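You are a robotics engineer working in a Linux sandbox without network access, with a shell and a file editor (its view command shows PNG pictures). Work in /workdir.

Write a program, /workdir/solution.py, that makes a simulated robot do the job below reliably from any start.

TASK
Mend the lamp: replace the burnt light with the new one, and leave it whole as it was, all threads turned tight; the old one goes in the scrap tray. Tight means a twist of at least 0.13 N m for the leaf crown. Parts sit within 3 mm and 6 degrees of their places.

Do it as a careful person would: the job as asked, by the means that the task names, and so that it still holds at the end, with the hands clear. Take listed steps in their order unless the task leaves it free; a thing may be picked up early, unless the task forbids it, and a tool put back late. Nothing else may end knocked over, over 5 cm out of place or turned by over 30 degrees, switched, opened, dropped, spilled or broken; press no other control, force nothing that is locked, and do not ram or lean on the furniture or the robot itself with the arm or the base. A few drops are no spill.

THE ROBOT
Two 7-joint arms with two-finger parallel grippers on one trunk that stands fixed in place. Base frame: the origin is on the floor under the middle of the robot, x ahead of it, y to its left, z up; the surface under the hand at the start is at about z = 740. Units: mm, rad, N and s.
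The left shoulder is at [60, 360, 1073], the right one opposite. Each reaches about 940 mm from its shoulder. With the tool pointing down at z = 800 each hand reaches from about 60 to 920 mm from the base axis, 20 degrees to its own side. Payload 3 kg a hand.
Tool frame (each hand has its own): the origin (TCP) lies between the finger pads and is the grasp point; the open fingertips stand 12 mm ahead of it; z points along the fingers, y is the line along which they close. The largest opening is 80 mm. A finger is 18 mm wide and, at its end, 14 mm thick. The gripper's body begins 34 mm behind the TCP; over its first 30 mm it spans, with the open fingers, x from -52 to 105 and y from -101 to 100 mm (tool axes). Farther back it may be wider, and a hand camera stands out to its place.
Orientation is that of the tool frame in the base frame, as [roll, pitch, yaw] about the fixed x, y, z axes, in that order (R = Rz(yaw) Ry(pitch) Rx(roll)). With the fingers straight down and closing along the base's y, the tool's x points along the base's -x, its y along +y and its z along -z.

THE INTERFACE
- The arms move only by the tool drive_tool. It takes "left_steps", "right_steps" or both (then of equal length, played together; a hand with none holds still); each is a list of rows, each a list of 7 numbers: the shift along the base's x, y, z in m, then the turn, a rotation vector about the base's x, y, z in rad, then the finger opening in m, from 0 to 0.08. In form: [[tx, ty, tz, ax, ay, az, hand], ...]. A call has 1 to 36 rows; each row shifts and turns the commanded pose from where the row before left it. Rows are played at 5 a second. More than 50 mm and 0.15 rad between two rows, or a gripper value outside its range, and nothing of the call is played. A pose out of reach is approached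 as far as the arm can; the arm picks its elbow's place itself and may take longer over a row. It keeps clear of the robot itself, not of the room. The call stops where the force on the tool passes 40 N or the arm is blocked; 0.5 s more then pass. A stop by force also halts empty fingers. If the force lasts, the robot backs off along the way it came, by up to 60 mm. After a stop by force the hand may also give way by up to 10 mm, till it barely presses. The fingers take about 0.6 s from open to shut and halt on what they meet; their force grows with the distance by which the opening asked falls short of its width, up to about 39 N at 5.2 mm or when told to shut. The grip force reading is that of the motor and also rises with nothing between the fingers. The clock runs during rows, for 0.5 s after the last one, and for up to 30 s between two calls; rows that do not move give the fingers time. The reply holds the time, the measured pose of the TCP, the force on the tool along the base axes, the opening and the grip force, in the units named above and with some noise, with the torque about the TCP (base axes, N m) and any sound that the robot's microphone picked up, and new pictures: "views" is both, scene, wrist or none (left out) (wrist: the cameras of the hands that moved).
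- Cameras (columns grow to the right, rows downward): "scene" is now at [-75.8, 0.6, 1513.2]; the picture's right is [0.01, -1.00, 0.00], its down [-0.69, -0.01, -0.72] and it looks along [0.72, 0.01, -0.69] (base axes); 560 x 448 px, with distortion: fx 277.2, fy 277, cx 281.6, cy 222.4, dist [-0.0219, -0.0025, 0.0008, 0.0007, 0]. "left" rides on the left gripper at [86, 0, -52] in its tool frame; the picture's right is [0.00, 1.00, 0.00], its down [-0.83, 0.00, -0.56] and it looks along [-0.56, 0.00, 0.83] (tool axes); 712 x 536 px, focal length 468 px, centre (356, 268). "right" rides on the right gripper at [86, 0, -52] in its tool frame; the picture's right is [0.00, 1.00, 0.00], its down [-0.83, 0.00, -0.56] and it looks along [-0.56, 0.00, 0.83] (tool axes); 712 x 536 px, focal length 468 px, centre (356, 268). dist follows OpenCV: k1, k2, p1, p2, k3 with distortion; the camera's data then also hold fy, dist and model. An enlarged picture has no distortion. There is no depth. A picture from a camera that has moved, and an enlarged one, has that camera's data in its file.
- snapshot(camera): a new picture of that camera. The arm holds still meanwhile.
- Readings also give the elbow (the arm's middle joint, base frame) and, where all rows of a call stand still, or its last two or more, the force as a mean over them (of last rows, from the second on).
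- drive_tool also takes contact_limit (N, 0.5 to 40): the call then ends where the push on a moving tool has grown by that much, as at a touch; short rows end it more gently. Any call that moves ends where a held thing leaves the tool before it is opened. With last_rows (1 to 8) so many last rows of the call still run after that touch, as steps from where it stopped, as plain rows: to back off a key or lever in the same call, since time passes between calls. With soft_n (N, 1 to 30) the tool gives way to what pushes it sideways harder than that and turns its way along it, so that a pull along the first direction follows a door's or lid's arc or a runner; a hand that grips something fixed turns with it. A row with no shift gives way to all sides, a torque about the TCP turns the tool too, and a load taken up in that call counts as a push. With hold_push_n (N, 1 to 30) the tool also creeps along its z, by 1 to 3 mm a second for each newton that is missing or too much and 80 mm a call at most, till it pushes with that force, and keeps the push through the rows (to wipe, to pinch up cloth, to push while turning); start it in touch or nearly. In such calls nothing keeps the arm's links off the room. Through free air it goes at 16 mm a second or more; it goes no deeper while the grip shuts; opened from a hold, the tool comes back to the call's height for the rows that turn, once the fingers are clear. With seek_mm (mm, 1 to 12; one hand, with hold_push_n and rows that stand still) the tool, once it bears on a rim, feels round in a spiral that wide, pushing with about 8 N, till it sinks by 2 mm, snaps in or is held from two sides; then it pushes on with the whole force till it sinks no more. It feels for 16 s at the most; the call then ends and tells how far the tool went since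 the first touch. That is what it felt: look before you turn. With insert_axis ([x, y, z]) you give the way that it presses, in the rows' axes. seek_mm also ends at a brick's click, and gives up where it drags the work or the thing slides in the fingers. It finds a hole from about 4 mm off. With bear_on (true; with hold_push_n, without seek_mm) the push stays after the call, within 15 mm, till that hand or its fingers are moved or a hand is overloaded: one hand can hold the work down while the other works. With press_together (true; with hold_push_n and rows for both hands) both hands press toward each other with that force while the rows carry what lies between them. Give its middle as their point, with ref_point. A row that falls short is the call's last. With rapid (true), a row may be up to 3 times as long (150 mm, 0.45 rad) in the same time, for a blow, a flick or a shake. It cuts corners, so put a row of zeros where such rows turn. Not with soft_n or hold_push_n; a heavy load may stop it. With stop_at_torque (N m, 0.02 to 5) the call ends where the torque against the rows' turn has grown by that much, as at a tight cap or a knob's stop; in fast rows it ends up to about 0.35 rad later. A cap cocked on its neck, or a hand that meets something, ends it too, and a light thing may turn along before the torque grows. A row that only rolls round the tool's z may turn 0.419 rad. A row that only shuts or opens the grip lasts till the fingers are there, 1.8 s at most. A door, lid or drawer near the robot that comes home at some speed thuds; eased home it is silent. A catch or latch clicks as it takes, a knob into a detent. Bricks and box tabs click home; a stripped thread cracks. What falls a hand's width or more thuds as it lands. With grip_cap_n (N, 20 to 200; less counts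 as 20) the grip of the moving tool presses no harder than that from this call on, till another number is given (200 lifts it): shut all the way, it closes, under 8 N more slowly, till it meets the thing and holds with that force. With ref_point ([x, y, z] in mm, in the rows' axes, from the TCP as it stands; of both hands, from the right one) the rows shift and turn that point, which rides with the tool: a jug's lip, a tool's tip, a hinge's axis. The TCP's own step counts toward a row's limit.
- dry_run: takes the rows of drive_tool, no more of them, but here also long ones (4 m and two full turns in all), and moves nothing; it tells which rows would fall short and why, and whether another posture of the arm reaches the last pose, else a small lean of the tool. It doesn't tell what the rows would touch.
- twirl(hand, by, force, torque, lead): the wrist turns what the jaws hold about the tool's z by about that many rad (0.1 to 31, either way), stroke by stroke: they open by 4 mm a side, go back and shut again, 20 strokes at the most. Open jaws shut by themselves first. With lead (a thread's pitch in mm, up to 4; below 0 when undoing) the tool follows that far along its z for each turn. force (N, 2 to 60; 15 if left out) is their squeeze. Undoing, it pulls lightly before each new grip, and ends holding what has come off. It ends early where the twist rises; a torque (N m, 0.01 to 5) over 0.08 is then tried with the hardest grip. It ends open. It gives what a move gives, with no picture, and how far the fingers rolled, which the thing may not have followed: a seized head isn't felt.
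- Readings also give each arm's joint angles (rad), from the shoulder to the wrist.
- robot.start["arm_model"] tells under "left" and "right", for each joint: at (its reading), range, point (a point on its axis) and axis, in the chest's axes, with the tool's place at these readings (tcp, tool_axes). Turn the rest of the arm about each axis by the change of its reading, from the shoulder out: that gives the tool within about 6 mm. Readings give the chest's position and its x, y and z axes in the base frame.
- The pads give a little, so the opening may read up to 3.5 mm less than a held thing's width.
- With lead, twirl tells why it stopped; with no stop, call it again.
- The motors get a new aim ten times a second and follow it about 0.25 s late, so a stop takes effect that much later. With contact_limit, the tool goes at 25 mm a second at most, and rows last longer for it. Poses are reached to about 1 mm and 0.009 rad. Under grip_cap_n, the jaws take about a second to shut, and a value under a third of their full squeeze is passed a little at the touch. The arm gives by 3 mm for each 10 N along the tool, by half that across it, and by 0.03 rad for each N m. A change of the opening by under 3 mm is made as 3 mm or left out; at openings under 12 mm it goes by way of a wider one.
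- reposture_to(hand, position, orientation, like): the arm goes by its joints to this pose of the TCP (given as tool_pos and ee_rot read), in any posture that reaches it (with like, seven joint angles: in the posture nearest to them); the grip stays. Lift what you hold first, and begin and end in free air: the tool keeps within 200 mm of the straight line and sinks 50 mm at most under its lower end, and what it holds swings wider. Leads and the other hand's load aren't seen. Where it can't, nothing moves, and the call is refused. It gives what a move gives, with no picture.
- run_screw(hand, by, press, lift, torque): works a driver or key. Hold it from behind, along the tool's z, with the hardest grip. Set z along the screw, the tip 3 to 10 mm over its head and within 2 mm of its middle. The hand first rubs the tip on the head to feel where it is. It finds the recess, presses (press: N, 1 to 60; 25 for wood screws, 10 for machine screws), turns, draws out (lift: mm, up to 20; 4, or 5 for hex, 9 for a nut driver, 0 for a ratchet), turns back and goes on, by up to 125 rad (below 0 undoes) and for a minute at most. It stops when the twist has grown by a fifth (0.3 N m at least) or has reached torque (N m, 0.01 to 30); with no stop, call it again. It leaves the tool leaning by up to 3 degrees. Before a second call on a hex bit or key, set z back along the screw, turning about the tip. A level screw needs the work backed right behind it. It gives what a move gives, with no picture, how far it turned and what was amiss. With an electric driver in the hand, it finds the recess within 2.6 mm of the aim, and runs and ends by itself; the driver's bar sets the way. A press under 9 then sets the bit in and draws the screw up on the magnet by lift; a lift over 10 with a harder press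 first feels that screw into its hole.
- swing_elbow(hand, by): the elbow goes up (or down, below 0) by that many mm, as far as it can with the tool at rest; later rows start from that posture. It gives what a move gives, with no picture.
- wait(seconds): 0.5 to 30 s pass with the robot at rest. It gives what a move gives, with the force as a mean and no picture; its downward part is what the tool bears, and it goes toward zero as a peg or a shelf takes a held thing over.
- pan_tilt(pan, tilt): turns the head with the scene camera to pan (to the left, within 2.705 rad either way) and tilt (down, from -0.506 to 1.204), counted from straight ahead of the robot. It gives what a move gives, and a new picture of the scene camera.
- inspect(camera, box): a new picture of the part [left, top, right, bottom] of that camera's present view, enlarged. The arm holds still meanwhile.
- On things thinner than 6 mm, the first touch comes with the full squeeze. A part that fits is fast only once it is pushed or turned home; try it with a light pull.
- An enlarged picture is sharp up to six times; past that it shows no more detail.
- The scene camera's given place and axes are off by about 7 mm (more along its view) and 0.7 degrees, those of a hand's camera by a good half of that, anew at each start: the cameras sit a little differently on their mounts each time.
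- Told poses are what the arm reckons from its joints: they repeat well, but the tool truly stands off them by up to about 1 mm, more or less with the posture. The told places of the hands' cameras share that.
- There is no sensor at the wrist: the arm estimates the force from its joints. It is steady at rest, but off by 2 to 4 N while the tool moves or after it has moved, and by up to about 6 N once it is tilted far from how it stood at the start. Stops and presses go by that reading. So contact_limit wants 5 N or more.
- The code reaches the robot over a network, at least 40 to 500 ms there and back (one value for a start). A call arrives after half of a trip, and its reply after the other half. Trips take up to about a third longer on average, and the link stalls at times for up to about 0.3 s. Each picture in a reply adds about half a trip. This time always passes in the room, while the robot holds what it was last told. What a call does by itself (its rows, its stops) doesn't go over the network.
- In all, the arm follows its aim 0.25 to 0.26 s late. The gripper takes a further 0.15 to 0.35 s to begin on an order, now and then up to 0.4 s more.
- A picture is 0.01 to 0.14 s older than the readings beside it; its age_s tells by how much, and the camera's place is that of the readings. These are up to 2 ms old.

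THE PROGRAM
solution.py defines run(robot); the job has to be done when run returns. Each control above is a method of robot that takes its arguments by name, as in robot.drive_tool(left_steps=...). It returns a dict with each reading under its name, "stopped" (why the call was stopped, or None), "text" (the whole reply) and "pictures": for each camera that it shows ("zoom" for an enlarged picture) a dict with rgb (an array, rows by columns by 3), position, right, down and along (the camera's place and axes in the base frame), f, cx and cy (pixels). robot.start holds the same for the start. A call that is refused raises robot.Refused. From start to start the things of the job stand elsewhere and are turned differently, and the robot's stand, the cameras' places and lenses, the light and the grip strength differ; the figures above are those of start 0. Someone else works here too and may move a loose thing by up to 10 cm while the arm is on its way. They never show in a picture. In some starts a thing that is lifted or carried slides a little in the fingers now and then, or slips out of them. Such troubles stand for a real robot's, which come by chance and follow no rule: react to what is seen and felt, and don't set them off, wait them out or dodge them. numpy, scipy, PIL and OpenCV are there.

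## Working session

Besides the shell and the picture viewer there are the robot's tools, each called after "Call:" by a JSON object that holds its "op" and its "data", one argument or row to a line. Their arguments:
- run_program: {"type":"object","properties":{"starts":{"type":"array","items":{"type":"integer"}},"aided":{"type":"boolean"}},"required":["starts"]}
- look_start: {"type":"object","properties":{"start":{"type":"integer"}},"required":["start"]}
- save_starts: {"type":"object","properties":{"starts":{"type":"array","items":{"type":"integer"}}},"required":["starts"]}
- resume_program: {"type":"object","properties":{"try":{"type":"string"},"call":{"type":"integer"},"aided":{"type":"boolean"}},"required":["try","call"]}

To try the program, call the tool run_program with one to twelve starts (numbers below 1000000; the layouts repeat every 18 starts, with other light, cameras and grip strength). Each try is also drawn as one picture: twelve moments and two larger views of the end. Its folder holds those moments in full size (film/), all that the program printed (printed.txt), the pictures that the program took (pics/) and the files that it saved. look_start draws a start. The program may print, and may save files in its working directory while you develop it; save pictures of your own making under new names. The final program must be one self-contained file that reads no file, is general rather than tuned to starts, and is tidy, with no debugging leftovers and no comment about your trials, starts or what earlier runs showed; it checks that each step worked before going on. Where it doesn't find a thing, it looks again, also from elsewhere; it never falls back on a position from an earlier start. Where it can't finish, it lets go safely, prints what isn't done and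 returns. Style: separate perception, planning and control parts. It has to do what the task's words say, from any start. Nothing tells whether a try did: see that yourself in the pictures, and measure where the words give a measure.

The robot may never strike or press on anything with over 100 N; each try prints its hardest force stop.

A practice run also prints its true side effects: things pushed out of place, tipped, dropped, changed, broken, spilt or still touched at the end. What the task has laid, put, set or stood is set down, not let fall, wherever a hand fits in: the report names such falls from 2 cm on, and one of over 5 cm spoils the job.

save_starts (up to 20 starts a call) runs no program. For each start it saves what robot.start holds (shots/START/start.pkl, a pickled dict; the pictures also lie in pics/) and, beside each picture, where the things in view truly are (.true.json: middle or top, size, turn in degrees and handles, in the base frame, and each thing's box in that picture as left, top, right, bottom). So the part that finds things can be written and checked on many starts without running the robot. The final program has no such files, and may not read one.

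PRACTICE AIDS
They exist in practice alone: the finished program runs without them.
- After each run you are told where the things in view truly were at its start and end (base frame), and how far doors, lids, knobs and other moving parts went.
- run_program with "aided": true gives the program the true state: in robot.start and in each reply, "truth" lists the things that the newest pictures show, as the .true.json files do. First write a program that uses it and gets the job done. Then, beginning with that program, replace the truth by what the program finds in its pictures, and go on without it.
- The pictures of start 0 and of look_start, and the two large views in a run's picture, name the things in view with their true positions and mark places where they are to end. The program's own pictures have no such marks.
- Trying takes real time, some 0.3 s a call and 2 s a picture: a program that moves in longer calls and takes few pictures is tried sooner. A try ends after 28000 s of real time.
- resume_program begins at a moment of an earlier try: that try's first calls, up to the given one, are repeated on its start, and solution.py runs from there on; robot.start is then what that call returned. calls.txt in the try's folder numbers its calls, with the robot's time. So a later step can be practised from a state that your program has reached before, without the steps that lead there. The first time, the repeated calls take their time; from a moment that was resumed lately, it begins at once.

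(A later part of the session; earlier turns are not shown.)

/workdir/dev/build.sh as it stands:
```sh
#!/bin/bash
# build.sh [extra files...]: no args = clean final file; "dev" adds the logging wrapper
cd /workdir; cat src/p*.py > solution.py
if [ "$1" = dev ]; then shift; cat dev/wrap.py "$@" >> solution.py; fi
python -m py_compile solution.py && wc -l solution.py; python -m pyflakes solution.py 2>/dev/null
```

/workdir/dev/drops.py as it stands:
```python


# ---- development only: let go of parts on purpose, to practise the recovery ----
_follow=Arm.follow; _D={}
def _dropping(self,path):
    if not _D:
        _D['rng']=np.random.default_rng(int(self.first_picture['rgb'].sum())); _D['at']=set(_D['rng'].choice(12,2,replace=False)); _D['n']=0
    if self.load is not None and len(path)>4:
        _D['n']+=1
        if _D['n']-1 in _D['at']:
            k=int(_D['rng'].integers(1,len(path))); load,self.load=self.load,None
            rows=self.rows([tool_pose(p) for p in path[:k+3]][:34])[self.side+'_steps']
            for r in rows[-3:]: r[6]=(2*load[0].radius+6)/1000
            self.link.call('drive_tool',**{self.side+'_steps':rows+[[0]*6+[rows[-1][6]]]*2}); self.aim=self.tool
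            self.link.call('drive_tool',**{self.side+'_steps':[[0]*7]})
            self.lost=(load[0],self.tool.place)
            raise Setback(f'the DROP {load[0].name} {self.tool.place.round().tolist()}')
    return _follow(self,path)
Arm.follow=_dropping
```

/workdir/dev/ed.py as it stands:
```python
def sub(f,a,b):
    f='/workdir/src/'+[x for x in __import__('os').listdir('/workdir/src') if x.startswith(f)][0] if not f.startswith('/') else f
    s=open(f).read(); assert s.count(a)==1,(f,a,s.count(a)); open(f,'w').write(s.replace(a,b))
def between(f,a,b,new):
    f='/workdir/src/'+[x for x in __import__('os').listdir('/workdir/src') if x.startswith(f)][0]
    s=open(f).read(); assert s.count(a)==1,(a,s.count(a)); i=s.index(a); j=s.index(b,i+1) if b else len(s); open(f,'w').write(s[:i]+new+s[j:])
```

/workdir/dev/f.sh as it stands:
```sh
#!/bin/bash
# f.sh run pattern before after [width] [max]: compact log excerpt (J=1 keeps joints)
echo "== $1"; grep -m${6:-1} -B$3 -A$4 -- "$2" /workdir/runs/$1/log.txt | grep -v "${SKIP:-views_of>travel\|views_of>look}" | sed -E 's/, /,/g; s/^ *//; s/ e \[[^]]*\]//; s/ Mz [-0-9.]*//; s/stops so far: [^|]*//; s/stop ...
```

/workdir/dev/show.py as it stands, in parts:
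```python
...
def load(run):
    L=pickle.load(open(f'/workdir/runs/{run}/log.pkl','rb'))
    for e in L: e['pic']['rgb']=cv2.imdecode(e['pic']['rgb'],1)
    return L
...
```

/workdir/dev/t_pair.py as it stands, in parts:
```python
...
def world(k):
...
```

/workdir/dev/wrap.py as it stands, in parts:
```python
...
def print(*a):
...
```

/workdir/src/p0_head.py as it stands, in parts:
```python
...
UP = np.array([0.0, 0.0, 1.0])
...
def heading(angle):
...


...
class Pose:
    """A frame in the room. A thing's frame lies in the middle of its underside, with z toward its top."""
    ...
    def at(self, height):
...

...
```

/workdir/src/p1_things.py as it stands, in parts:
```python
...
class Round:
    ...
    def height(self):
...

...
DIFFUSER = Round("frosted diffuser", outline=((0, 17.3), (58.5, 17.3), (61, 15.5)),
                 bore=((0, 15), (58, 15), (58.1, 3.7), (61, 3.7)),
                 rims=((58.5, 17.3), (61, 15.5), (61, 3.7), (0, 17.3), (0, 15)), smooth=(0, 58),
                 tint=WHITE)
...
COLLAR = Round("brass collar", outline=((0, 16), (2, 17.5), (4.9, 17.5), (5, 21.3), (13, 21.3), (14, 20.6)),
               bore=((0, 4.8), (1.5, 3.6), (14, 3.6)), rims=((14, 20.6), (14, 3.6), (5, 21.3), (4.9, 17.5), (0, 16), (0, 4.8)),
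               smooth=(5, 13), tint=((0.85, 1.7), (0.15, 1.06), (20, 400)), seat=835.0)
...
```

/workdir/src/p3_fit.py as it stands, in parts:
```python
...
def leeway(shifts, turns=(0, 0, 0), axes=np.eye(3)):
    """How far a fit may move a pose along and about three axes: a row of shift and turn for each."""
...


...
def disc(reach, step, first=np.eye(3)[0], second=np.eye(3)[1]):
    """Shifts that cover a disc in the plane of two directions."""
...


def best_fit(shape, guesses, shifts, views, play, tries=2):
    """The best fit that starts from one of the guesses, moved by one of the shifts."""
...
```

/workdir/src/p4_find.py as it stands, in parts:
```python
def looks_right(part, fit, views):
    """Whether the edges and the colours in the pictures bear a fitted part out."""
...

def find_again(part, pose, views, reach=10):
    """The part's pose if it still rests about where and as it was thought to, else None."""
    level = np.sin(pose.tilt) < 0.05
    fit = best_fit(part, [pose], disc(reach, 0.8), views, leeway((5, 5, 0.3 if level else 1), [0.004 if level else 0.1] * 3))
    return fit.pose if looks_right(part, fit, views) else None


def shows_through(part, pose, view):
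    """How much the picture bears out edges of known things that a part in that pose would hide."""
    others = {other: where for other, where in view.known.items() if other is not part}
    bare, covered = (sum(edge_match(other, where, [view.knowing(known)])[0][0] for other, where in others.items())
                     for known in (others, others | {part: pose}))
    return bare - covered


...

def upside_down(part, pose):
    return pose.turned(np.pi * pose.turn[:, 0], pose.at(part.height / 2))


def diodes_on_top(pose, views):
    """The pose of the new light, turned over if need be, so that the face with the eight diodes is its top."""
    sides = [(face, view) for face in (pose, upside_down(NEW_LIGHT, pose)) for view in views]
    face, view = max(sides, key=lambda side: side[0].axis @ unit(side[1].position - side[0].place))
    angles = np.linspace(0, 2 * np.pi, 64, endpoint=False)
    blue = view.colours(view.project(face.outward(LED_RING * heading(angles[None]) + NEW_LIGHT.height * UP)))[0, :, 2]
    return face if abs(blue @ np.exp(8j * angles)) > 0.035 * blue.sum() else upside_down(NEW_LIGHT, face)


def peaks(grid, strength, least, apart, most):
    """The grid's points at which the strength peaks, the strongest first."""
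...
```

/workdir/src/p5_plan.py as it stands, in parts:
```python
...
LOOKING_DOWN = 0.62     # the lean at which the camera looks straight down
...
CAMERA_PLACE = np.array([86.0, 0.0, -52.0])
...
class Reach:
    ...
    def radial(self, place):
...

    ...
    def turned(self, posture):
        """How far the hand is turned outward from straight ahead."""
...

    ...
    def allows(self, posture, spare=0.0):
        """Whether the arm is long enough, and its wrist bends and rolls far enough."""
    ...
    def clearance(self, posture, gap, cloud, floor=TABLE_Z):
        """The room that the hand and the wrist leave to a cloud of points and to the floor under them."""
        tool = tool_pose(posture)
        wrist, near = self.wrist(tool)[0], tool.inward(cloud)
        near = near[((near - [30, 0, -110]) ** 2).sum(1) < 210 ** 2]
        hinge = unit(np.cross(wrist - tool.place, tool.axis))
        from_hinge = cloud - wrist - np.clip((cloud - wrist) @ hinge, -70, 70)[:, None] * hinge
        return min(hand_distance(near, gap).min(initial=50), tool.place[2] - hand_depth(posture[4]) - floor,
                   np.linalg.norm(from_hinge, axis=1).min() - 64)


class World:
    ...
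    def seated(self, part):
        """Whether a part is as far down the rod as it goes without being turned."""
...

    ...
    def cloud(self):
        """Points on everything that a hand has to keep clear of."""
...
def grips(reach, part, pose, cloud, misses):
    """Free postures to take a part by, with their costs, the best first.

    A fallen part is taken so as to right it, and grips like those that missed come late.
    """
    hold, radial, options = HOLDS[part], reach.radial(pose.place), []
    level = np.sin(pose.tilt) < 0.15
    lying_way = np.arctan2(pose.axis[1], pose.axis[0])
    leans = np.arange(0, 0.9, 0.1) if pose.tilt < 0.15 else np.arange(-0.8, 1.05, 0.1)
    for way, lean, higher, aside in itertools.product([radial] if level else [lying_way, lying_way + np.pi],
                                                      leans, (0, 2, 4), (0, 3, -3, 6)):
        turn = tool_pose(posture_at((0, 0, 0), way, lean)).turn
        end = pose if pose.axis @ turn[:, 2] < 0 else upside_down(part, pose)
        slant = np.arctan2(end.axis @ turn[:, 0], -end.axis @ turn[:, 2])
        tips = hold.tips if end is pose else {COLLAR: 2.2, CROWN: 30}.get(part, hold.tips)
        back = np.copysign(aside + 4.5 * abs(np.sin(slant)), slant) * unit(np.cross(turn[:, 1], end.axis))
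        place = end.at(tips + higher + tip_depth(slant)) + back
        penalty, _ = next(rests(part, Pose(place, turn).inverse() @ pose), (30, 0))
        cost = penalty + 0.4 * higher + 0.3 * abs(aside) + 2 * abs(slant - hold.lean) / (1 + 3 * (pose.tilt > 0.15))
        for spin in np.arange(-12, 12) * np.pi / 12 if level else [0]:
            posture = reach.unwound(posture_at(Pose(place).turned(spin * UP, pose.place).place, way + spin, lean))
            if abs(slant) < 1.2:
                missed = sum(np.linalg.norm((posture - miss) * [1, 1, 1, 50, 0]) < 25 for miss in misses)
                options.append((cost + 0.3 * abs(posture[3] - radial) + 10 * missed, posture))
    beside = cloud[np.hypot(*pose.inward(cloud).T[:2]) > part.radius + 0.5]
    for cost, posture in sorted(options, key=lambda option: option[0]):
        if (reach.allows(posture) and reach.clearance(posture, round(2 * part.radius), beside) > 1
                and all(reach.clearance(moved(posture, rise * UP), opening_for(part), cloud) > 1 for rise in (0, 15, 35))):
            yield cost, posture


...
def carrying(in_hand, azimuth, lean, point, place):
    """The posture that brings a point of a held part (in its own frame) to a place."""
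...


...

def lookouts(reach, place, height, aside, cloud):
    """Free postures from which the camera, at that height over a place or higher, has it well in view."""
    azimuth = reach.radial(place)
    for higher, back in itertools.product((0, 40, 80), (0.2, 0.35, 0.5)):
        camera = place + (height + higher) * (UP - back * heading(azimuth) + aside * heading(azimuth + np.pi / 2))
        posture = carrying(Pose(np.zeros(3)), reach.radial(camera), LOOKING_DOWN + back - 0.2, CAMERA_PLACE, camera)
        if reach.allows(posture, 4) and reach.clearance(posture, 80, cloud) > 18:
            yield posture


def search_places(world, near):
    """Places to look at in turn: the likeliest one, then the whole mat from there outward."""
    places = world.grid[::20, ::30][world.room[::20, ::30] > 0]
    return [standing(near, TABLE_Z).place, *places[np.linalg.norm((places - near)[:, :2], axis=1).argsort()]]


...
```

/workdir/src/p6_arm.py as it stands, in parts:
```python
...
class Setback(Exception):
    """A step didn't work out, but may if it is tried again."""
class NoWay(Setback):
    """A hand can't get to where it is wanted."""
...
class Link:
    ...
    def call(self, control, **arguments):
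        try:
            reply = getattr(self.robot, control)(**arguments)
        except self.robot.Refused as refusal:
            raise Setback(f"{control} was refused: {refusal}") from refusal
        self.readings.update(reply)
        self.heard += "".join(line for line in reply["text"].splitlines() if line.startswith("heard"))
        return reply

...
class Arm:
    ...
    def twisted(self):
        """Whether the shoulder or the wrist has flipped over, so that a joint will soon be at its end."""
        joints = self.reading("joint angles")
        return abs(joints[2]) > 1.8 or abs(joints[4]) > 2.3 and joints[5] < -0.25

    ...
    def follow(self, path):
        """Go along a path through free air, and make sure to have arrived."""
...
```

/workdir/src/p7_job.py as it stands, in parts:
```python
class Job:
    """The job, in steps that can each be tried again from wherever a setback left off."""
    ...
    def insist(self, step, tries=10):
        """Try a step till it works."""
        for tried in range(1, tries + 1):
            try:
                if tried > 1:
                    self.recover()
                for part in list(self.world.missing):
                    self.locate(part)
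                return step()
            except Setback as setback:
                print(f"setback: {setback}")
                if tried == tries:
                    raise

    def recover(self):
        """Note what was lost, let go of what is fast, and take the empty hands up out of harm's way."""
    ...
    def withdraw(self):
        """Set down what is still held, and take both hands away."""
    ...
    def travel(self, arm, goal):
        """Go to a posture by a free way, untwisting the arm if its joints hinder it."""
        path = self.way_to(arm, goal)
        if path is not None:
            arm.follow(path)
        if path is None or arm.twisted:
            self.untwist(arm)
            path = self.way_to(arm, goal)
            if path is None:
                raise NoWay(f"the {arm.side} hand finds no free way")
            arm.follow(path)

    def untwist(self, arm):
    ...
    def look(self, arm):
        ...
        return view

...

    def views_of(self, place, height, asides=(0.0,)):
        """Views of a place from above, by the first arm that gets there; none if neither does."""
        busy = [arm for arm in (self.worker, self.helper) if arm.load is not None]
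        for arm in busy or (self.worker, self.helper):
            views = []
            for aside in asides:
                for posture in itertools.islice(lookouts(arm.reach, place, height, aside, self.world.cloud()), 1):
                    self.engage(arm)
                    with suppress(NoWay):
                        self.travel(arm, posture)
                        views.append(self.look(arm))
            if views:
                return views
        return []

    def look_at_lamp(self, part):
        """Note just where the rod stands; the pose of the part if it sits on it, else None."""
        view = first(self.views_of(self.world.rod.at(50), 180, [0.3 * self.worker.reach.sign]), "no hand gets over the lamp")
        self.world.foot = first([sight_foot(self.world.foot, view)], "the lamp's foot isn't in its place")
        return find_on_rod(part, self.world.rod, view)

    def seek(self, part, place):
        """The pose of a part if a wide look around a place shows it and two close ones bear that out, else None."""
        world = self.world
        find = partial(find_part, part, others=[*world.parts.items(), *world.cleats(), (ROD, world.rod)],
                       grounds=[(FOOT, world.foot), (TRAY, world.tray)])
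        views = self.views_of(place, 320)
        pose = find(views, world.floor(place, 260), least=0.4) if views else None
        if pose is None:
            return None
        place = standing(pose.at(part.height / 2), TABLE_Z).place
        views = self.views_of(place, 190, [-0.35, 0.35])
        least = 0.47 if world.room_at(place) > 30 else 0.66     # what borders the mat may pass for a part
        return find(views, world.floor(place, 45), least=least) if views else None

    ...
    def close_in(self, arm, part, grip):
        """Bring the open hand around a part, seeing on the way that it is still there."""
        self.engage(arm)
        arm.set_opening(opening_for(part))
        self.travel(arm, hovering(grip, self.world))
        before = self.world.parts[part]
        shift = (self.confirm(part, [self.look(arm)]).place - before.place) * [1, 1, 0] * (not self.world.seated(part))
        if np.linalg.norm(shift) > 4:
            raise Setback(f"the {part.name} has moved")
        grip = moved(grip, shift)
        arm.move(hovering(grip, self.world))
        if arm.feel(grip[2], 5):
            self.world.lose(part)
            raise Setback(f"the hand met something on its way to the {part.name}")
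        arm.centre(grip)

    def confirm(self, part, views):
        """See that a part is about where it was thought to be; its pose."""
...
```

```bash
cd /workdir && cat dev/t_pair.py; cat dev/ed.py; python dev/t_pair.py 2>&1 | tail -22 | cut -c1-200
```

```text
from lib import *
try: WS=pickle.load(open('dev/worlds.pkl','rb'))
except Exception:
    WS={}
    for f in sorted(glob.glob('runs/02[1234]*/log.pkl')):
        run=f.split('/')[1]; k=int(run.split('start')[1])%18
        if k not in WS:
            W=world_of(run); WS[k]=((W.foot.place,W.foot.turn),(W.tray.place,W.tray.turn),W.room,W.strangers)
    pickle.dump(WS,open('dev/worlds.pkl','wb'))
def world(k):
    W=World(); f,t,W.room,W.strangers=WS[k]; W.foot,W.tray=Pose(*f),Pose(*t); return W
if __name__=='__main__':
  P=np.mgrid[-60:121:2,-108:109:2,-264:14:2].reshape(3,-1).T.astype(np.float32); d=np.concatenate([hand_distance(p,80) for p in np.array_split(P,30)]); P=P[abs(d+0.5)<1.01]
  for k in sorted(WS):
    W=world(k); W.parts={BURNT_LIGHT:W.rod}; t0=time.time(); ps=pull_postures(Reach('left'),Reach('right'),W); dt=time.time()-t0; s=''
    for pull,press in ps[:3]:
        d=hand_distance(tool_pose(pull).inward(tool_pose(press).outward(P)),28); c=tool_pose(press).outward(np.array([[-9,47,12],[-9,-47,12]])); c=W.foot.inward(c); c=c[np.linalg.norm(c,axis=1).argmin()]
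        s+=f" | {pull[3]:.2f} {press[3]:.2f} tips {d[P[:,2]>-8].min():.1f} body {d[P[:,2]<=-8].min():.1f} lever {50-abs(c[:2]).max():.0f}"
    print(k,len(ps),f'{dt:.1f}s',s)
def sub(f,a,b):
    f='/workdir/src/'+[x for x in __import__('os').listdir('/workdir/src') if x.startswith(f)][0] if not f.startswith('/') else f
    s=open(f).read(); assert s.count(a)==1,(f,a,s.count(a)); open(f,'w').write(s.replace(a,b))
def between(f,a,b,new):
    f='/workdir/src/'+[x for x in __import__('os').listdir('/workdir/src') if x.startswith(f)][0]
    s=open(f).read(); assert s.count(a)==1,(a,s.count(a)); i=s.index(a); j=s.index(b,i+1) if b else len(s); open(f,'w').write(s[:i]+new+s[j:])
0 14 0.2s  | 4.67 0.68 tips 13.4 body 7.7 lever 19 | 4.57 0.58 tips 13.4 body 7.7 lever 20 | 4.67 0.68 tips 12.8 body 13.1 lever 19
1 25 0.3s  | -0.65 -4.63 tips 13.4 body 7.7 lever 27 | -0.55 -4.53 tips 13.4 body 7.7 lever 25 | 4.04 0.05 tips 13.4 body 7.7 lever 28
2 22 0.3s  | 4.60 0.62 tips 13.4 body 7.7 lever 19 | 4.50 0.52 tips 13.4 body 7.7 lever 20 | 4.40 0.57 tips 14.0 body 6.9 lever 22
3 6 0.1s  | 4.53 -4.83 tips 10.7 body 11.3 lever 20 | 4.63 -4.73 tips 10.7 body 11.3 lever 19 | 4.73 -4.63 tips 10.7 body 11.3 lever 19
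4 9 0.1s  | 4.61 0.63 tips 13.4 body 7.7 lever 19 | 4.51 0.53 tips 13.4 body 7.7 lever 20 | 4.61 0.63 tips 12.8 body 13.1 lever 19
5 18 0.2s  | 4.53 0.55 tips 13.4 body 7.7 lever 20 | 4.43 0.60 tips 14.0 body 6.9 lever 21 | 4.33 0.50 tips 14.0 body 6.9 lever 23
6 22 0.2s  | 4.65 0.66 tips 13.4 body 7.7 lever 19 | 4.55 0.71 tips 14.0 body 6.9 lever 20 | 4.65 0.66 tips 12.8 body 13.1 lever 19
7 16 0.2s  | -0.61 -4.59 tips 13.4 body 7.7 lever 26 | 4.07 0.09 tips 13.4 body 7.7 lever 27 | 4.07 0.09 tips 12.8 body 13.1 lever 27
8 25 0.2s  | 4.65 0.67 tips 13.4 body 7.7 lever 19 | 4.55 0.72 tips 14.0 body 6.9 lever 20 | 4.65 0.67 tips 12.8 body 13.1 lever 19
9 18 0.2s  | 4.53 0.55 tips 13.4 body 7.7 lever 20 | 4.43 0.60 tips 14.0 body 6.9 lever 21 | 4.33 0.50 tips 14.0 body 6.9 lever 23
10 9 0.1s  | 4.61 0.63 tips 13.4 body 7.7 lever 19 | 4.51 0.53 tips 13.4 body 7.7 lever 20 | 4.61 0.63 tips 12.8 body 13.1 lever 19
11 6 0.1s  | 4.73 -4.93 tips 10.8 body 11.5 lever 19 | 4.73 -4.93 tips 10.9 body 12.7 lever 19 | 4.63 -4.88 tips 10.6 body 11.4 lever 19
12 12 0.2s  | 4.46 0.48 tips 13.4 body 7.7 lever 21 | 4.36 0.53 tips 14.0 body 6.9 lever 22 | 4.26 0.43 tips 14.0 body 6.9 lever 24
13 25 0.2s  | 4.65 0.66 tips 13.4 body 7.7 lever 19 | 4.55 0.71 tips 14.0 body 6.9 lever 20 | 4.65 0.66 tips 12.8 body 13.1 lever 19
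14 8 0.1s  | 4.49 0.51 tips 13.4 body 7.7 lever 20 | 4.49 0.51 tips 12.8 body 13.1 lever 20 | 4.59 -4.78 tips 10.7 body 11.3 lever 20
15 9 0.1s  | 4.62 0.63 tips 13.4 body 7.7 lever 19 | 4.52 0.53 tips 13.4 body 7.7 lever 20 | 4.62 0.63 tips 12.8 body 13.1 lever 19
16 9 0.1s  | 4.61 0.63 tips 13.4 body 7.7 lever 19 | 4.51 0.53 tips 13.4 body 7.7 lever 20 | 4.61 0.63 tips 12.8 body 13.1 lever 19
17 22 0.3s  | 4.60 0.62 tips 13.4 body 7.7 lever 19 | 4.50 0.52 tips 13.4 body 7.7 lever 20 | 4.40 0.57 tips 14.0 body 6.9 lever 22
```

```bash
cd /workdir && python dev/t_pair.py | cut -d' ' -f1,2,5-7 > /tmp/pair0; cd dev && python - <<'E'
from ed import *
sub('p5',"@ hinge, -70, 70)","@ hinge, -95, 95)")
between('p4','def find_again','def shows_through','''def upside_down(part, pose):
    return pose.turned(np.pi * pose.turn[:, 0], pose.at(part.height / 2))


def find_again(part, pose, views):
    """The part's pose if it still rests about where it was thought to, perhaps the other way round; else None."""
    play = leeway((5, 5, 0.3), (0.004,) * 3) if np.sin(pose.tilt) < 0.05 else leeway((5, 5, 1), (0.1,) * 3)
    fit, flipped = (best_fit(part, [guess], disc(10, 0.8), views, play) for guess in (pose, upside_down(part, pose)))
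    if part in (DIFFUSER, COLLAR) and flipped.support > fit.support + 6:
        fit = flipped
    return fit.pose if looks_right(part, fit, views) else None


''')
sub('p4','''def upside_down(part, pose):
    return pose.turned(np.pi * pose.turn[:, 0], pose.at(part.height / 2))


def diodes''','def diodes')
sub('p7','''        shift = (self.confirm(part, [self.look(arm)]).place - before.place) * [1, 1, 0] * (not self.world.seated(part))
        if np.linalg.norm(shift) > 4:
''','''        now = self.confirm(part, [self.look(arm)])
        shift = (now.place - before.place) * [1, 1, 0] * (not self.world.seated(part))
        if np.linalg.norm(shift) > 4 or now.axis @ before.axis < 0:
''')
sub('p6','raise Setback(f"{control} was refused','raise NoWay(f"{control} was refused')
sub('p6','abs(joints[4]) > 2.3 and','abs(joints[4]) > (1.6 if self.load is None else 2.3) and')
sub('p7','''            arm.follow(path)
        arm.untwist()
''','''            arm.follow(path)
        with suppress(NoWay):
            arm.untwist()
''')
sub('p7','''        """Try a step till it works."""
        for tried in range(1, tries + 1):
            try:
                if tried > 1:
                    self.recover()
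''','''        """Try a step till it works; every third time afresh, with empty hands."""
        for tried in range(1, tries + 1):
            try:
                if tried % 3 == 0:
                    self.withdraw()
                if tried > 1:
                    self.recover()
''')
between('p5','def lookouts','def search_places','''def lookouts(reach, place, height, slant, cloud):
    """Free postures from which the camera, at that height over a place or higher, has it well in view.

    The slant tells how far back and aside the camera would best be, as shares of the height.
    """
    azimuth, backs = reach.radial(place), sorted((0.2, 0.35, 0.5), key=lambda back: abs(back - slant[0]))
    for higher, back in itertools.product((0, 40, 80), backs):
        camera = place + (height + higher) * (UP - back * heading(azimuth) + slant[1] * heading(azimuth + np.pi / 2))
        posture = carrying(Pose(np.zeros(3)), reach.radial(camera), LOOKING_DOWN + back - 0.2, CAMERA_PLACE, camera)
        if reach.allows(posture, 4) and reach.clearance(posture, 80, cloud) > 18:
            yield posture


''')
sub('p7','asides=(0.0,)):','slants=((0, 0),)):')
sub('p7','for aside in asides:','for slant in slants:')
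sub('p7','height, aside, self.world.cloud()','height, slant, self.world.cloud()')
sub('p7','[0.3 * self.worker.reach.sign]','[(0, 0.3 * self.worker.reach.sign)]')
sub('p7','[-0.35, 0.35]','[(0.5, -0.35), (0, 0.35)]')
E
cd ..; python dev/t_pair.py | cut -d' ' -f1,2,5-7 > /tmp/pair1; diff /tmp/pair0 /tmp/pair1; dev/f.sh 027_start169 "no hand gets" 12 3 150 1
```

```text
== 027_start169
SEE find_part burnt light None ag [] 0.1s
SEE find_part burnt light None ag [] 0.1s
SEE find_part burnt light [887.9,-172.7,750.9] tilt 90.5  ERR [2.4,0.5] z 734.0 tilt 90 ag [0.52] 1.0s
SEE find_part burnt light [876.1,-163.2,751.1] tilt 86.5  ERR [1.6,-0.2] z 734.0 tilt 90 ag [0.81] 0.5s
PRINT setback: no hand gets at the burnt light
#222 317 l recover>set_opening [768.1,-187.1,878.3] -0.65 0.62 F [-1.1,-0.9,-1.1] g 30.0 
#223 319 l recover>feel [768.5,-187.4,916.1] -0.65 0.62 F [-1.2,-0.1,-1.7] g 30.0 
```

```bash
cd /workdir/dev && python - <<'E'
from ed import *
sub('p5','if level else [0]:','if level else (0, 0.3, -0.3, 0.6, -0.6):')
sub('p5','options.append((cost + 0.3 * abs(posture[3] - radial) + 10 * missed, posture))','options.append((cost + 0.3 * abs(posture[3] - radial) + 10 * missed + 120 * abs(spin) * (not level), posture))')
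sub('p5','A fallen part is taken so as to right it, and grips like those that missed come late.','A fallen part is taken so as to right it; grips askew to it, and grips like those that missed, come late.')
E
cat > right.py <<'E'


# ---- development only: the right arm as the worker ----
_near=Job.nearest_arms
Job.nearest_arms=lambda self,place: _near(self,place-[0,130,0] if self.world.foot is None else place)
E
cd ..; dev/build.sh dev dev/right.py; python - <<'E'
import pickle
WS=pickle.load(open('/workdir/dev/worlds.pkl','rb'))
print({k:tuple(int(round(x/5)*5) for x in v[0][0][:2]) for k,v in sorted(WS.items())})
E
```

```text
2022 solution.py
{0: (735, 210), 1: (635, 10), 2: (685, 110), 3: (785, 10), 4: (785, 160), 5: (735, 110), 6: (635, 160), 7: (685, 10), 8: (635, 160), 9: (735, 110), 10: (785, 160), 11: (785, 10), 12: (735, 60), 13: (635, 160), 14: (785, 60), 15: (785, 160), 16: (785, 160), 17: (685, 110)}
```

Call:
{"op": "run_program", "data": {
  "starts": [179,182,183,184,185,186,187,188,191,192,194,199],
  "aided": true
}}

```text
start 179: the program ran to its end; ended at 729 s after 353 calls; force stops 0; side effects: none; picture: runs/031_start179/film.png
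truly, at the start (base frame, mm): citrine shade middle [685.0, 110.0, 804.0], turned -90.0 degrees; brass collar middle [685.0, 110.0, 842.0], turned -90.0 degrees; new light middle [667.0, -126.0, 748.0], turned -78.0 degrees; leaf crown middle [685.0, 110.0, 871.0], turned -90.0 degrees; scrap tray top [750.0, -18.0, 744.0], turned -11.0 degrees; marble lamp foot middle [685.0, 110.0, 800.0], turned -90.0 degrees; scrap tray middle [750.0, -18.0, 751.0], turned -11.0 degrees; pineapple lamp leaflet middle [966.0, 163.0, 873.0], turned -96.0 degrees
truly, at the end (base frame, mm): citrine shade middle [686.0, 110.0, 804.0], turned -91.0 degrees; brass collar middle [686.0, 110.0, 842.0], turned -90.0 degrees; leaf crown middle [685.0, 110.0, 871.0], turned 20.0 degrees; burnt light middle [751.0, -18.0, 752.0], turned -165.0 degrees; scrap tray top [750.0, -18.0, 744.0], turned -11.0 degrees
723 done: the lamp is mended;

start 182: the program ran to its end; ended at 818 s after 464 calls; force stops 0; side effects: none; picture: runs/031_start182/film.png
truly, at the start (base frame, mm): citrine shade middle [685.0, 110.0, 804.0], turned -90.0 degrees; brass collar middle [685.0, 110.0, 842.0], turned -90.0 degrees; new light middle [752.0, -86.0, 748.0], turned 58.0 degrees; leaf crown middle [685.0, 110.0, 871.0], turned -90.0 degrees; scrap tray top [644.0, -128.0, 744.0], turned 126.0 degrees; scrap tray middle [644.0, -128.0, 751.0], turned 126.0 degrees; marble lamp foot middle [685.0, 110.0, 800.0], turned -90.0 degrees
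truly, at the end (base frame, mm): citrine shade middle [685.0, 111.0, 804.0], turned -90.0 degrees; brass collar middle [685.0, 110.0, 842.0], turned -153.0 degrees; new light middle [685.0, 110.0, 776.0], turned 75.0 degrees; leaf crown middle [685.0, 110.0, 871.0], turned 19.0 degrees; burnt light middle [643.0, -128.0, 752.0], turned 10.0 degrees; scrap tray top [645.0, -128.0, 744.0], turned 126.0 degrees
156 brass collar slipped out of the hand; 188 brass collar slipped out of the hand; 246 brass collar isn't where it was; 506 frosted diffuser isn't where it was; 579 citrine shade slipped out of the hand; 813 done: the lamp is mended;

start 183: the program ran to its end; ended at 103 s after 78 calls; force stops 0; side effects: none; picture: runs/031_start183/film.png
truly, at the start (base frame, mm): citrine shade middle [785.0, 10.0, 804.0], turned -90.0 degrees; brass collar middle [785.0, 10.0, 842.0], turned -90.0 degrees; new light middle [649.0, -52.0, 748.0], turned 151.0 degrees; leaf crown middle [785.0, 10.0, 871.0], turned -90.0 degrees; scrap tray top [761.0, -230.0, 744.0], turned -56.0 degrees; scrap tray middle [761.0, -230.0, 751.0], turned -56.0 degrees; marble lamp foot middle [785.0, 10.0, 800.0], turned -90.0 degrees
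truly, at the end (base frame, mm): citrine shade middle [785.0, 10.0, 804.0], turned -90.0 degrees; brass collar middle [785.0, 10.0, 842.0], turned -90.0 degrees; new light middle [649.0, -52.0, 748.0], turned 151.0 degrees; leaf crown middle [785.0, 10.0, 871.0], turned -90.0 degrees; scrap tray top [761.0, -230.0, 744.0], turned -56.0 degrees
45 right hand finds no free way; 50 right hand finds no free way; 101 not done: take off the leaf crown; take off the brass collar;

start 184: the program ran to its end; ended at 701 s after 351 calls; force stops 0; side effects: none; picture: runs/031_start184/film.png
truly, at the start (base frame, mm): citrine shade middle [785.0, 160.0, 804.0], turned -90.0 degrees; brass collar middle [785.0, 160.0, 842.0], turned -90.0 degrees; new light middle [645.0, 48.0, 748.0], turned 108.0 degrees; leaf crown middle [785.0, 160.0, 871.0], turned -90.0 degrees; scrap tray top [775.0, -90.0, 744.0], turned -90.0 degrees; scrap tray middle [775.0, -90.0, 751.0], turned -90.0 degrees
truly, at the end (base frame, mm): citrine shade middle [785.0, 161.0, 804.0], turned -90.0 degrees; brass collar middle [785.0, 160.0, 842.0], turned -90.0 degrees; leaf crown middle [785.0, 160.0, 871.0], turned 21.0 degrees; burnt light middle [776.0, -90.0, 752.0], turned -26.0 degrees; scrap tray top [775.0, -90.0, 744.0], turned -90.0 degrees
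695 done: the lamp is mended;

start 185: the program ran to its end; ended at 129 s after 78 calls; force stops 0; side effects: none; picture: runs/031_start185/film.png
truly, at the start (base frame, mm): citrine shade middle [735.0, 110.0, 804.0], turned -90.0 degrees; brass collar middle [735.0, 110.0, 842.0], turned -90.0 degrees; new light middle [754.0, -18.0, 748.0], turned 24.0 degrees; leaf crown middle [735.0, 110.0, 871.0], turned -90.0 degrees; scrap tray top [725.0, -140.0, 744.0], turned -90.0 degrees; scrap tray middle [725.0, -140.0, 751.0], turned -90.0 degrees; marble lamp foot middle [735.0, 110.0, 800.0], turned -90.0 degrees
truly, at the end (base frame, mm): citrine shade middle [735.0, 110.0, 804.0], turned -90.0 degrees; brass collar middle [735.0, 110.0, 842.0], turned -90.0 degrees; new light middle [754.0, -18.0, 748.0], turned 24.0 degrees; leaf crown middle [735.0, 110.0, 871.0], turned -90.0 degrees; scrap tray top [725.0, -140.0, 744.0], turned -90.0 degrees
56 right hand finds no free way; 62 right hand finds no free way; 126 not done: take off the leaf crown; take off the brass collar;

start 186: the program ran to its end; ended at 621 s after 370 calls; force stops 0; side effects: none; picture: runs/031_start186/film.png
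truly, at the start (base frame, mm): citrine shade middle [635.0, 160.0, 804.0], turned -90.0 degrees; brass collar middle [635.0, 160.0, 842.0], turned -90.0 degrees; new light middle [523.0, 114.0, 748.0], turned 66.0 degrees; leaf crown middle [635.0, 160.0, 871.0], turned -90.0 degrees; scrap tray top [519.0, -16.0, 744.0], turned -107.0 degrees; scrap tray middle [519.0, -16.0, 751.0], turned -107.0 degrees; marble lamp foot middle [635.0, 160.0, 800.0], turned -90.0 degrees
truly, at the end (base frame, mm): citrine shade middle [635.0, 160.0, 804.0], turned -92.0 degrees; brass collar middle [635.0, 161.0, 842.0], turned -91.0 degrees; leaf crown middle [635.0, 160.0, 871.0], turned 15.0 degrees; burnt light middle [520.0, -15.0, 752.0], turned 5.0 degrees; scrap tray top [519.0, -16.0, 744.0], turned -107.0 degrees
616 done: the lamp is mended;

start 187: the program ran to its end; ended at 651 s after 352 calls; force stops 0; side effects: none; picture: runs/031_start187/film.png
truly, at the start (base frame, mm): citrine shade middle [685.0, 10.0, 804.0], turned -90.0 degrees; brass collar middle [685.0, 10.0, 842.0], turned -90.0 degrees; new light middle [596.0, 124.0, 748.0], turned -78.0 degrees; leaf crown middle [685.0, 10.0, 871.0], turned -90.0 degrees; scrap tray top [675.0, -240.0, 744.0], turned -90.0 degrees; scrap tray middle [675.0, -240.0, 751.0], turned -90.0 degrees; marble lamp foot middle [685.0, 10.0, 800.0], turned -90.0 degrees
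truly, at the end (base frame, mm): citrine shade middle [686.0, 10.0, 804.0], turned -88.0 degrees; brass collar middle [686.0, 10.0, 842.0], turned -104.0 degrees; new light middle [685.0, 10.0, 776.0], turned -88.0 degrees; leaf crown middle [685.0, 10.0, 871.0], turned 32.0 degrees; burnt light middle [684.0, -237.0, 752.0], turned 134.0 degrees; scrap tray top [675.0, -240.0, 744.0], turned -90.0 degrees
646 done: the lamp is mended;

start 188: the program ran to its end; ended at 690 s after 357 calls; force stops 0; side effects: none; picture: runs/031_start188/film.png
truly, at the start (base frame, mm): citrine shade middle [635.0, 160.0, 804.0], turned -90.0 degrees; brass collar middle [635.0, 160.0, 842.0], turned -90.0 degrees; new light middle [675.0, 40.0, 748.0], turned -130.0 degrees; leaf crown middle [635.0, 160.0, 871.0], turned -90.0 degrees; scrap tray top [598.0, -68.0, 744.0], turned 178.0 degrees; scrap tray middle [598.0, -68.0, 751.0], turned 178.0 degrees; marble lamp foot middle [635.0, 160.0, 800.0], turned -90.0 degrees
truly, at the end (base frame, mm): citrine shade middle [635.0, 161.0, 804.0], turned -90.0 degrees; brass collar middle [635.0, 160.0, 842.0], turned -90.0 degrees; leaf crown middle [635.0, 160.0, 871.0], turned 16.0 degrees; burnt light middle [597.0, -68.0, 752.0], turned 91.0 degrees; scrap tray top [598.0, -68.0, 744.0], turned 178.0 degrees
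684 done: the lamp is mended;

start 191: the program ran to its end; ended at 179 s after 99 calls; force stops 0; side effects: none; picture: runs/031_start191/film.png
truly, at the start (base frame, mm): citrine shade middle [785.0, 10.0, 804.0], turned -90.0 degrees; brass collar middle [785.0, 10.0, 842.0], turned -90.0 degrees; new light middle [654.0, -220.0, 748.0], turned -146.0 degrees; leaf crown middle [785.0, 10.0, 871.0], turned -90.0 degrees; scrap tray top [807.0, -127.0, 744.0], turned -109.0 degrees; marble lamp foot middle [785.0, 10.0, 800.0], turned -90.0 degrees
truly, at the end (base frame, mm): citrine shade middle [785.0, 10.0, 804.0], turned -90.0 degrees; brass collar middle [785.0, 10.0, 842.0], turned -90.0 degrees; new light middle [654.0, -220.0, 748.0], turned -146.0 degrees; leaf crown middle [785.0, 10.0, 871.0], turned -90.0 degrees; scrap tray top [807.0, -127.0, 744.0], turned -109.0 degrees
104 right hand finds no free way; 111 right hand finds no free way; 176 not done: take off the leaf crown; take off the brass collar;

start 192: the program ran to its end; ended at 668 s after 362 calls; force stops 0; side effects: none; picture: runs/031_start192/film.png
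truly, at the start (base frame, mm): citrine shade middle [735.0, 60.0, 804.0], turned -90.0 degrees; brass collar middle [735.0, 60.0, 842.0], turned -90.0 degrees; new light middle [714.0, -68.0, 748.0], turned -120.0 degrees; leaf crown middle [735.0, 60.0, 871.0], turned -90.0 degrees; scrap tray top [669.0, -157.0, 744.0], turned -1.0 degrees; scrap tray middle [669.0, -157.0, 751.0], turned -1.0 degrees; marble lamp foot middle [735.0, 60.0, 800.0], turned -90.0 degrees
truly, at the end (base frame, mm): citrine shade middle [735.0, 60.0, 804.0], turned -90.0 degrees; brass collar middle [736.0, 60.0, 842.0], turned -90.0 degrees; new light middle [735.0, 60.0, 776.0], turned -112.0 degrees; leaf crown middle [735.0, 60.0, 871.0], turned 13.0 degrees; burnt light middle [669.0, -158.0, 752.0], turned 113.0 degrees; scrap tray top [669.0, -158.0, 744.0], turned -1.0 degrees
663 done: the lamp is mended;

start 194: the program ran to its end; ended at 745 s after 424 calls; force stops 0; side effects: none; picture: runs/031_start194/film.png
truly, at the start (base frame, mm): citrine shade middle [785.0, 60.0, 804.0], turned -90.0 degrees; brass collar middle [785.0, 60.0, 842.0], turned -90.0 degrees; new light middle [659.0, -77.0, 748.0], turned 96.0 degrees; leaf crown middle [785.0, 60.0, 871.0], turned -90.0 degrees; scrap tray top [775.0, -190.0, 744.0], turned -90.0 degrees
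truly, at the end (base frame, mm): citrine shade middle [785.0, 60.0, 804.0], turned -92.0 degrees; brass collar middle [784.0, 60.0, 842.0], turned -91.0 degrees; leaf crown middle [785.0, 60.0, 871.0], turned 18.0 degrees; burnt light middle [773.0, -188.0, 752.0], turned -1.0 degrees; scrap tray top [775.0, -190.0, 744.0], turned -90.0 degrees
27 hands don't both get at the lamp; 479 citrine shade slipped out of the hand; 739 done: the lamp is mended;

start 199: the program ran to its end; ended at 646 s after 377 calls; force stops 0; side effects: none; picture: runs/031_start199/film.png
truly, at the start (base frame, mm): citrine shade middle [635.0, 10.0, 804.0], turned -90.0 degrees; brass collar middle [635.0, 10.0, 842.0], turned -90.0 degrees; new light middle [669.0, -133.0, 748.0], turned 95.0 degrees; leaf crown middle [635.0, 10.0, 871.0], turned -90.0 degrees; scrap tray top [625.0, -240.0, 744.0], turned -90.0 degrees; scrap tray middle [625.0, -240.0, 751.0], turned -90.0 degrees; marble lamp foot middle [635.0, 10.0, 800.0], turned -90.0 degrees
truly, at the end (base frame, mm): citrine shade middle [634.0, 11.0, 804.0], turned -91.0 degrees; brass collar middle [635.0, 11.0, 842.0], turned -90.0 degrees; leaf crown middle [635.0, 10.0, 871.0], turned 18.0 degrees; burnt light middle [625.0, -236.0, 752.0], turned -157.0 degrees; scrap tray top [625.0, -240.0, 744.0], turned -90.0 degrees
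639 done: the lamp is mended;
```

```bash
cd /workdir && for f in runs/0[23]*/log.txt; do n=$(grep -c "PRINT.*slipped" $f); [ $n -gt 0 ] && echo -n "$(echo $f | sed 's/runs.//; s/.log.txt//; s/_start/:/')x$n "; done; echo; dev/f.sh 028_start171 "slipped" 12 10 170 1; dev/f.sh 031_start182 "isn't where" 7 1 170 2
```

```text
020:4x2 021:10x1 021:4x2 021:5x4 022:110x1 023:15x1 023:23x1 024:22x1 024:41x1 024:44x1 025:141x1 026:153x5 027:162x1 027:170x2 028:171x1 028:173x2 028:176x2 028:179x1 031:182x3 031:194x1 
== 028_start171
SEE find_again brass collar [734.8,109.9,835.0] tilt 0.1  ERR [-0.2,-0.1] z 835.0 tilt 0 ag [0.63] 0.1s
#93 146 l pick>close_in [733.8,110.3,904.0] -0.36 0.199 F [0.2,-0.4,2.7] g 61.2 
#94 149 l close_in>feel [733.9,109.8,854.1] -0.36 0.201 F [-0.6,-0.8,3.3] g 61.2 
#95 150 l grasp>set_opening [733.9,109.8,854.2] -0.36 0.201 F [-0.5,-0.8,3.2] g 42.2 
#96 PIC 14 take_off>pick>look_in_hand>look
SEE pose_in_hand brass collar [734.9,109.4,835.0] tilt 0.3  ERR [-0.1,-0.6] z 835.0 tilt 0 ag [0.64] 0.4s
#97 152 l carry>lift [733.8,109.8,854.5] -0.36 0.199 F [-0.5,-0.8,3.2] g 42.2 
#98 154 l lift>feel [734.1,110.3,890.8] -0.36 0.199 F [-0.5,-4.1,0.9] g 42.2 
#99 PIC 15 take_off>park>carry>lift>look_in_hand>look
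SEE pose_in_hand brass collar [735.0,109.8,871.9] tilt 0.6  ERR [-0.1,-0.2] z 872.0 tilt 0 ag [0.62] 0.4s
SEE sight_foot lamp foot [734.2,110.0,740.0] tilt 0.0  ERR [-0.8,-0.0] z 740.0 tilt 0 ag [] 0.1s
#101 157 l carry>travel [604.7,32.3,900.3] -0.55 0.19 F [-1.5,-2.5,1.3] g 0.0 heard: thud | row 6: the held thing left the toolQ [0.384,0.415,0.157,2.037,-0.117,0.506,-3.
PRINT setback: the brass collar slipped out of the hand
#102 158 l recover>set_opening [604.9,32.8,900.1] -0.54 0.189 F [-2.2,-0.8,1.6] g 30.0 
#103 160 l recover>feel [604.9,32.8,914.6] -0.54 0.189 F [0.8,0.5,0.6] g 30.0 
SEE find_part brass collar [638.4,71.8,740.3] tilt 0.0  ERR [-0.6,-0.2] z 740.0 tilt 0 ag [0.48] 3.1s
SEE find_part brass collar [639.1,71.3,738.7] tilt 0.0  ERR [0.1,-0.7] z 740.0 tilt 0 ag [0.5] 2.6s
== 031_start182
#150 241 r set_down>feel [482.2,97.7,767.2] -0.59 0.875 F [2.7,-1.0,2.2] g 41.4 row 10: TOUCHQ [1.744,1.056,-0.806,1.854,-0.291,0.639,-1.107] [66.9,-51.1,1178.9]
#151 242 r set_down>feel [482.0,97.8,767.2] -0.59 0.875 F [2.7,-0.8,2.2] g 41.4 row 3: TOUCHQ [1.742,1.054,-0.806,1.854,-0.293,0.639,-1.107] [66.9,-51.1,1178.9]
#152 243 r release>ease [482.0,97.8,767.2] -0.59 0.875 F [2.6,-0.7,1.8] g 41.4 
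#153 244 r release>set_opening [482.1,97.8,767.3] -0.59 0.875 F [3.0,-1.0,1.9] g 61.4 
#154 246 r park>set_down [481.7,97.0,817.2] -0.58 0.875 F [3.7,-0.6,2.0] g 61.4 
#155 PIC 27 take_off>park>set_down>look
SEE find_again brass collar None ag [0.17] 0.1s
PRINT setback: the brass collar isn't where it was
#156 248 r recover>set_opening [481.8,97.1,817.1] -0.59 0.875 F [3.9,-0.5,1.9] g 80.0 
--
SEE sight_foot lamp foot [685.0,110.0,740.0] tilt 0.0  ERR [0.0,-0.0] z 740.0 tilt 0 ag [] 0.1s
SEE find_on_rod new light [685.0,110.4,767.2] tilt 0.1  ERR [0.0,0.4] z 768.0 tilt 0 ag [0.6] 0.1s
#308 503 r close_in>set_opening [655.2,23.8,905.6] 0.57 0.621 F [2.8,0.4,0.7] g 53.4 
#310 506 r close_in>travel [727.3,-244.0,848.6] 0.17 0.602 F [2.1,-0.6,0.6] g 53.4 
#311 PIC 54 put_on>thread>fetch>pick>close_in>look
SEE find_again frosted diffuser None ag [0.02] 0.1s
PRINT setback: the frosted diffuser isn't where it was
#312 508 r recover>set_opening [727.3,-243.7,848.8] 0.17 0.602 F [2.2,-0.5,0.7] g 80.0 
```

```bash
cd /workdir && dev/build.sh dev dev/drops.py
```

```text
2036 solution.py
```

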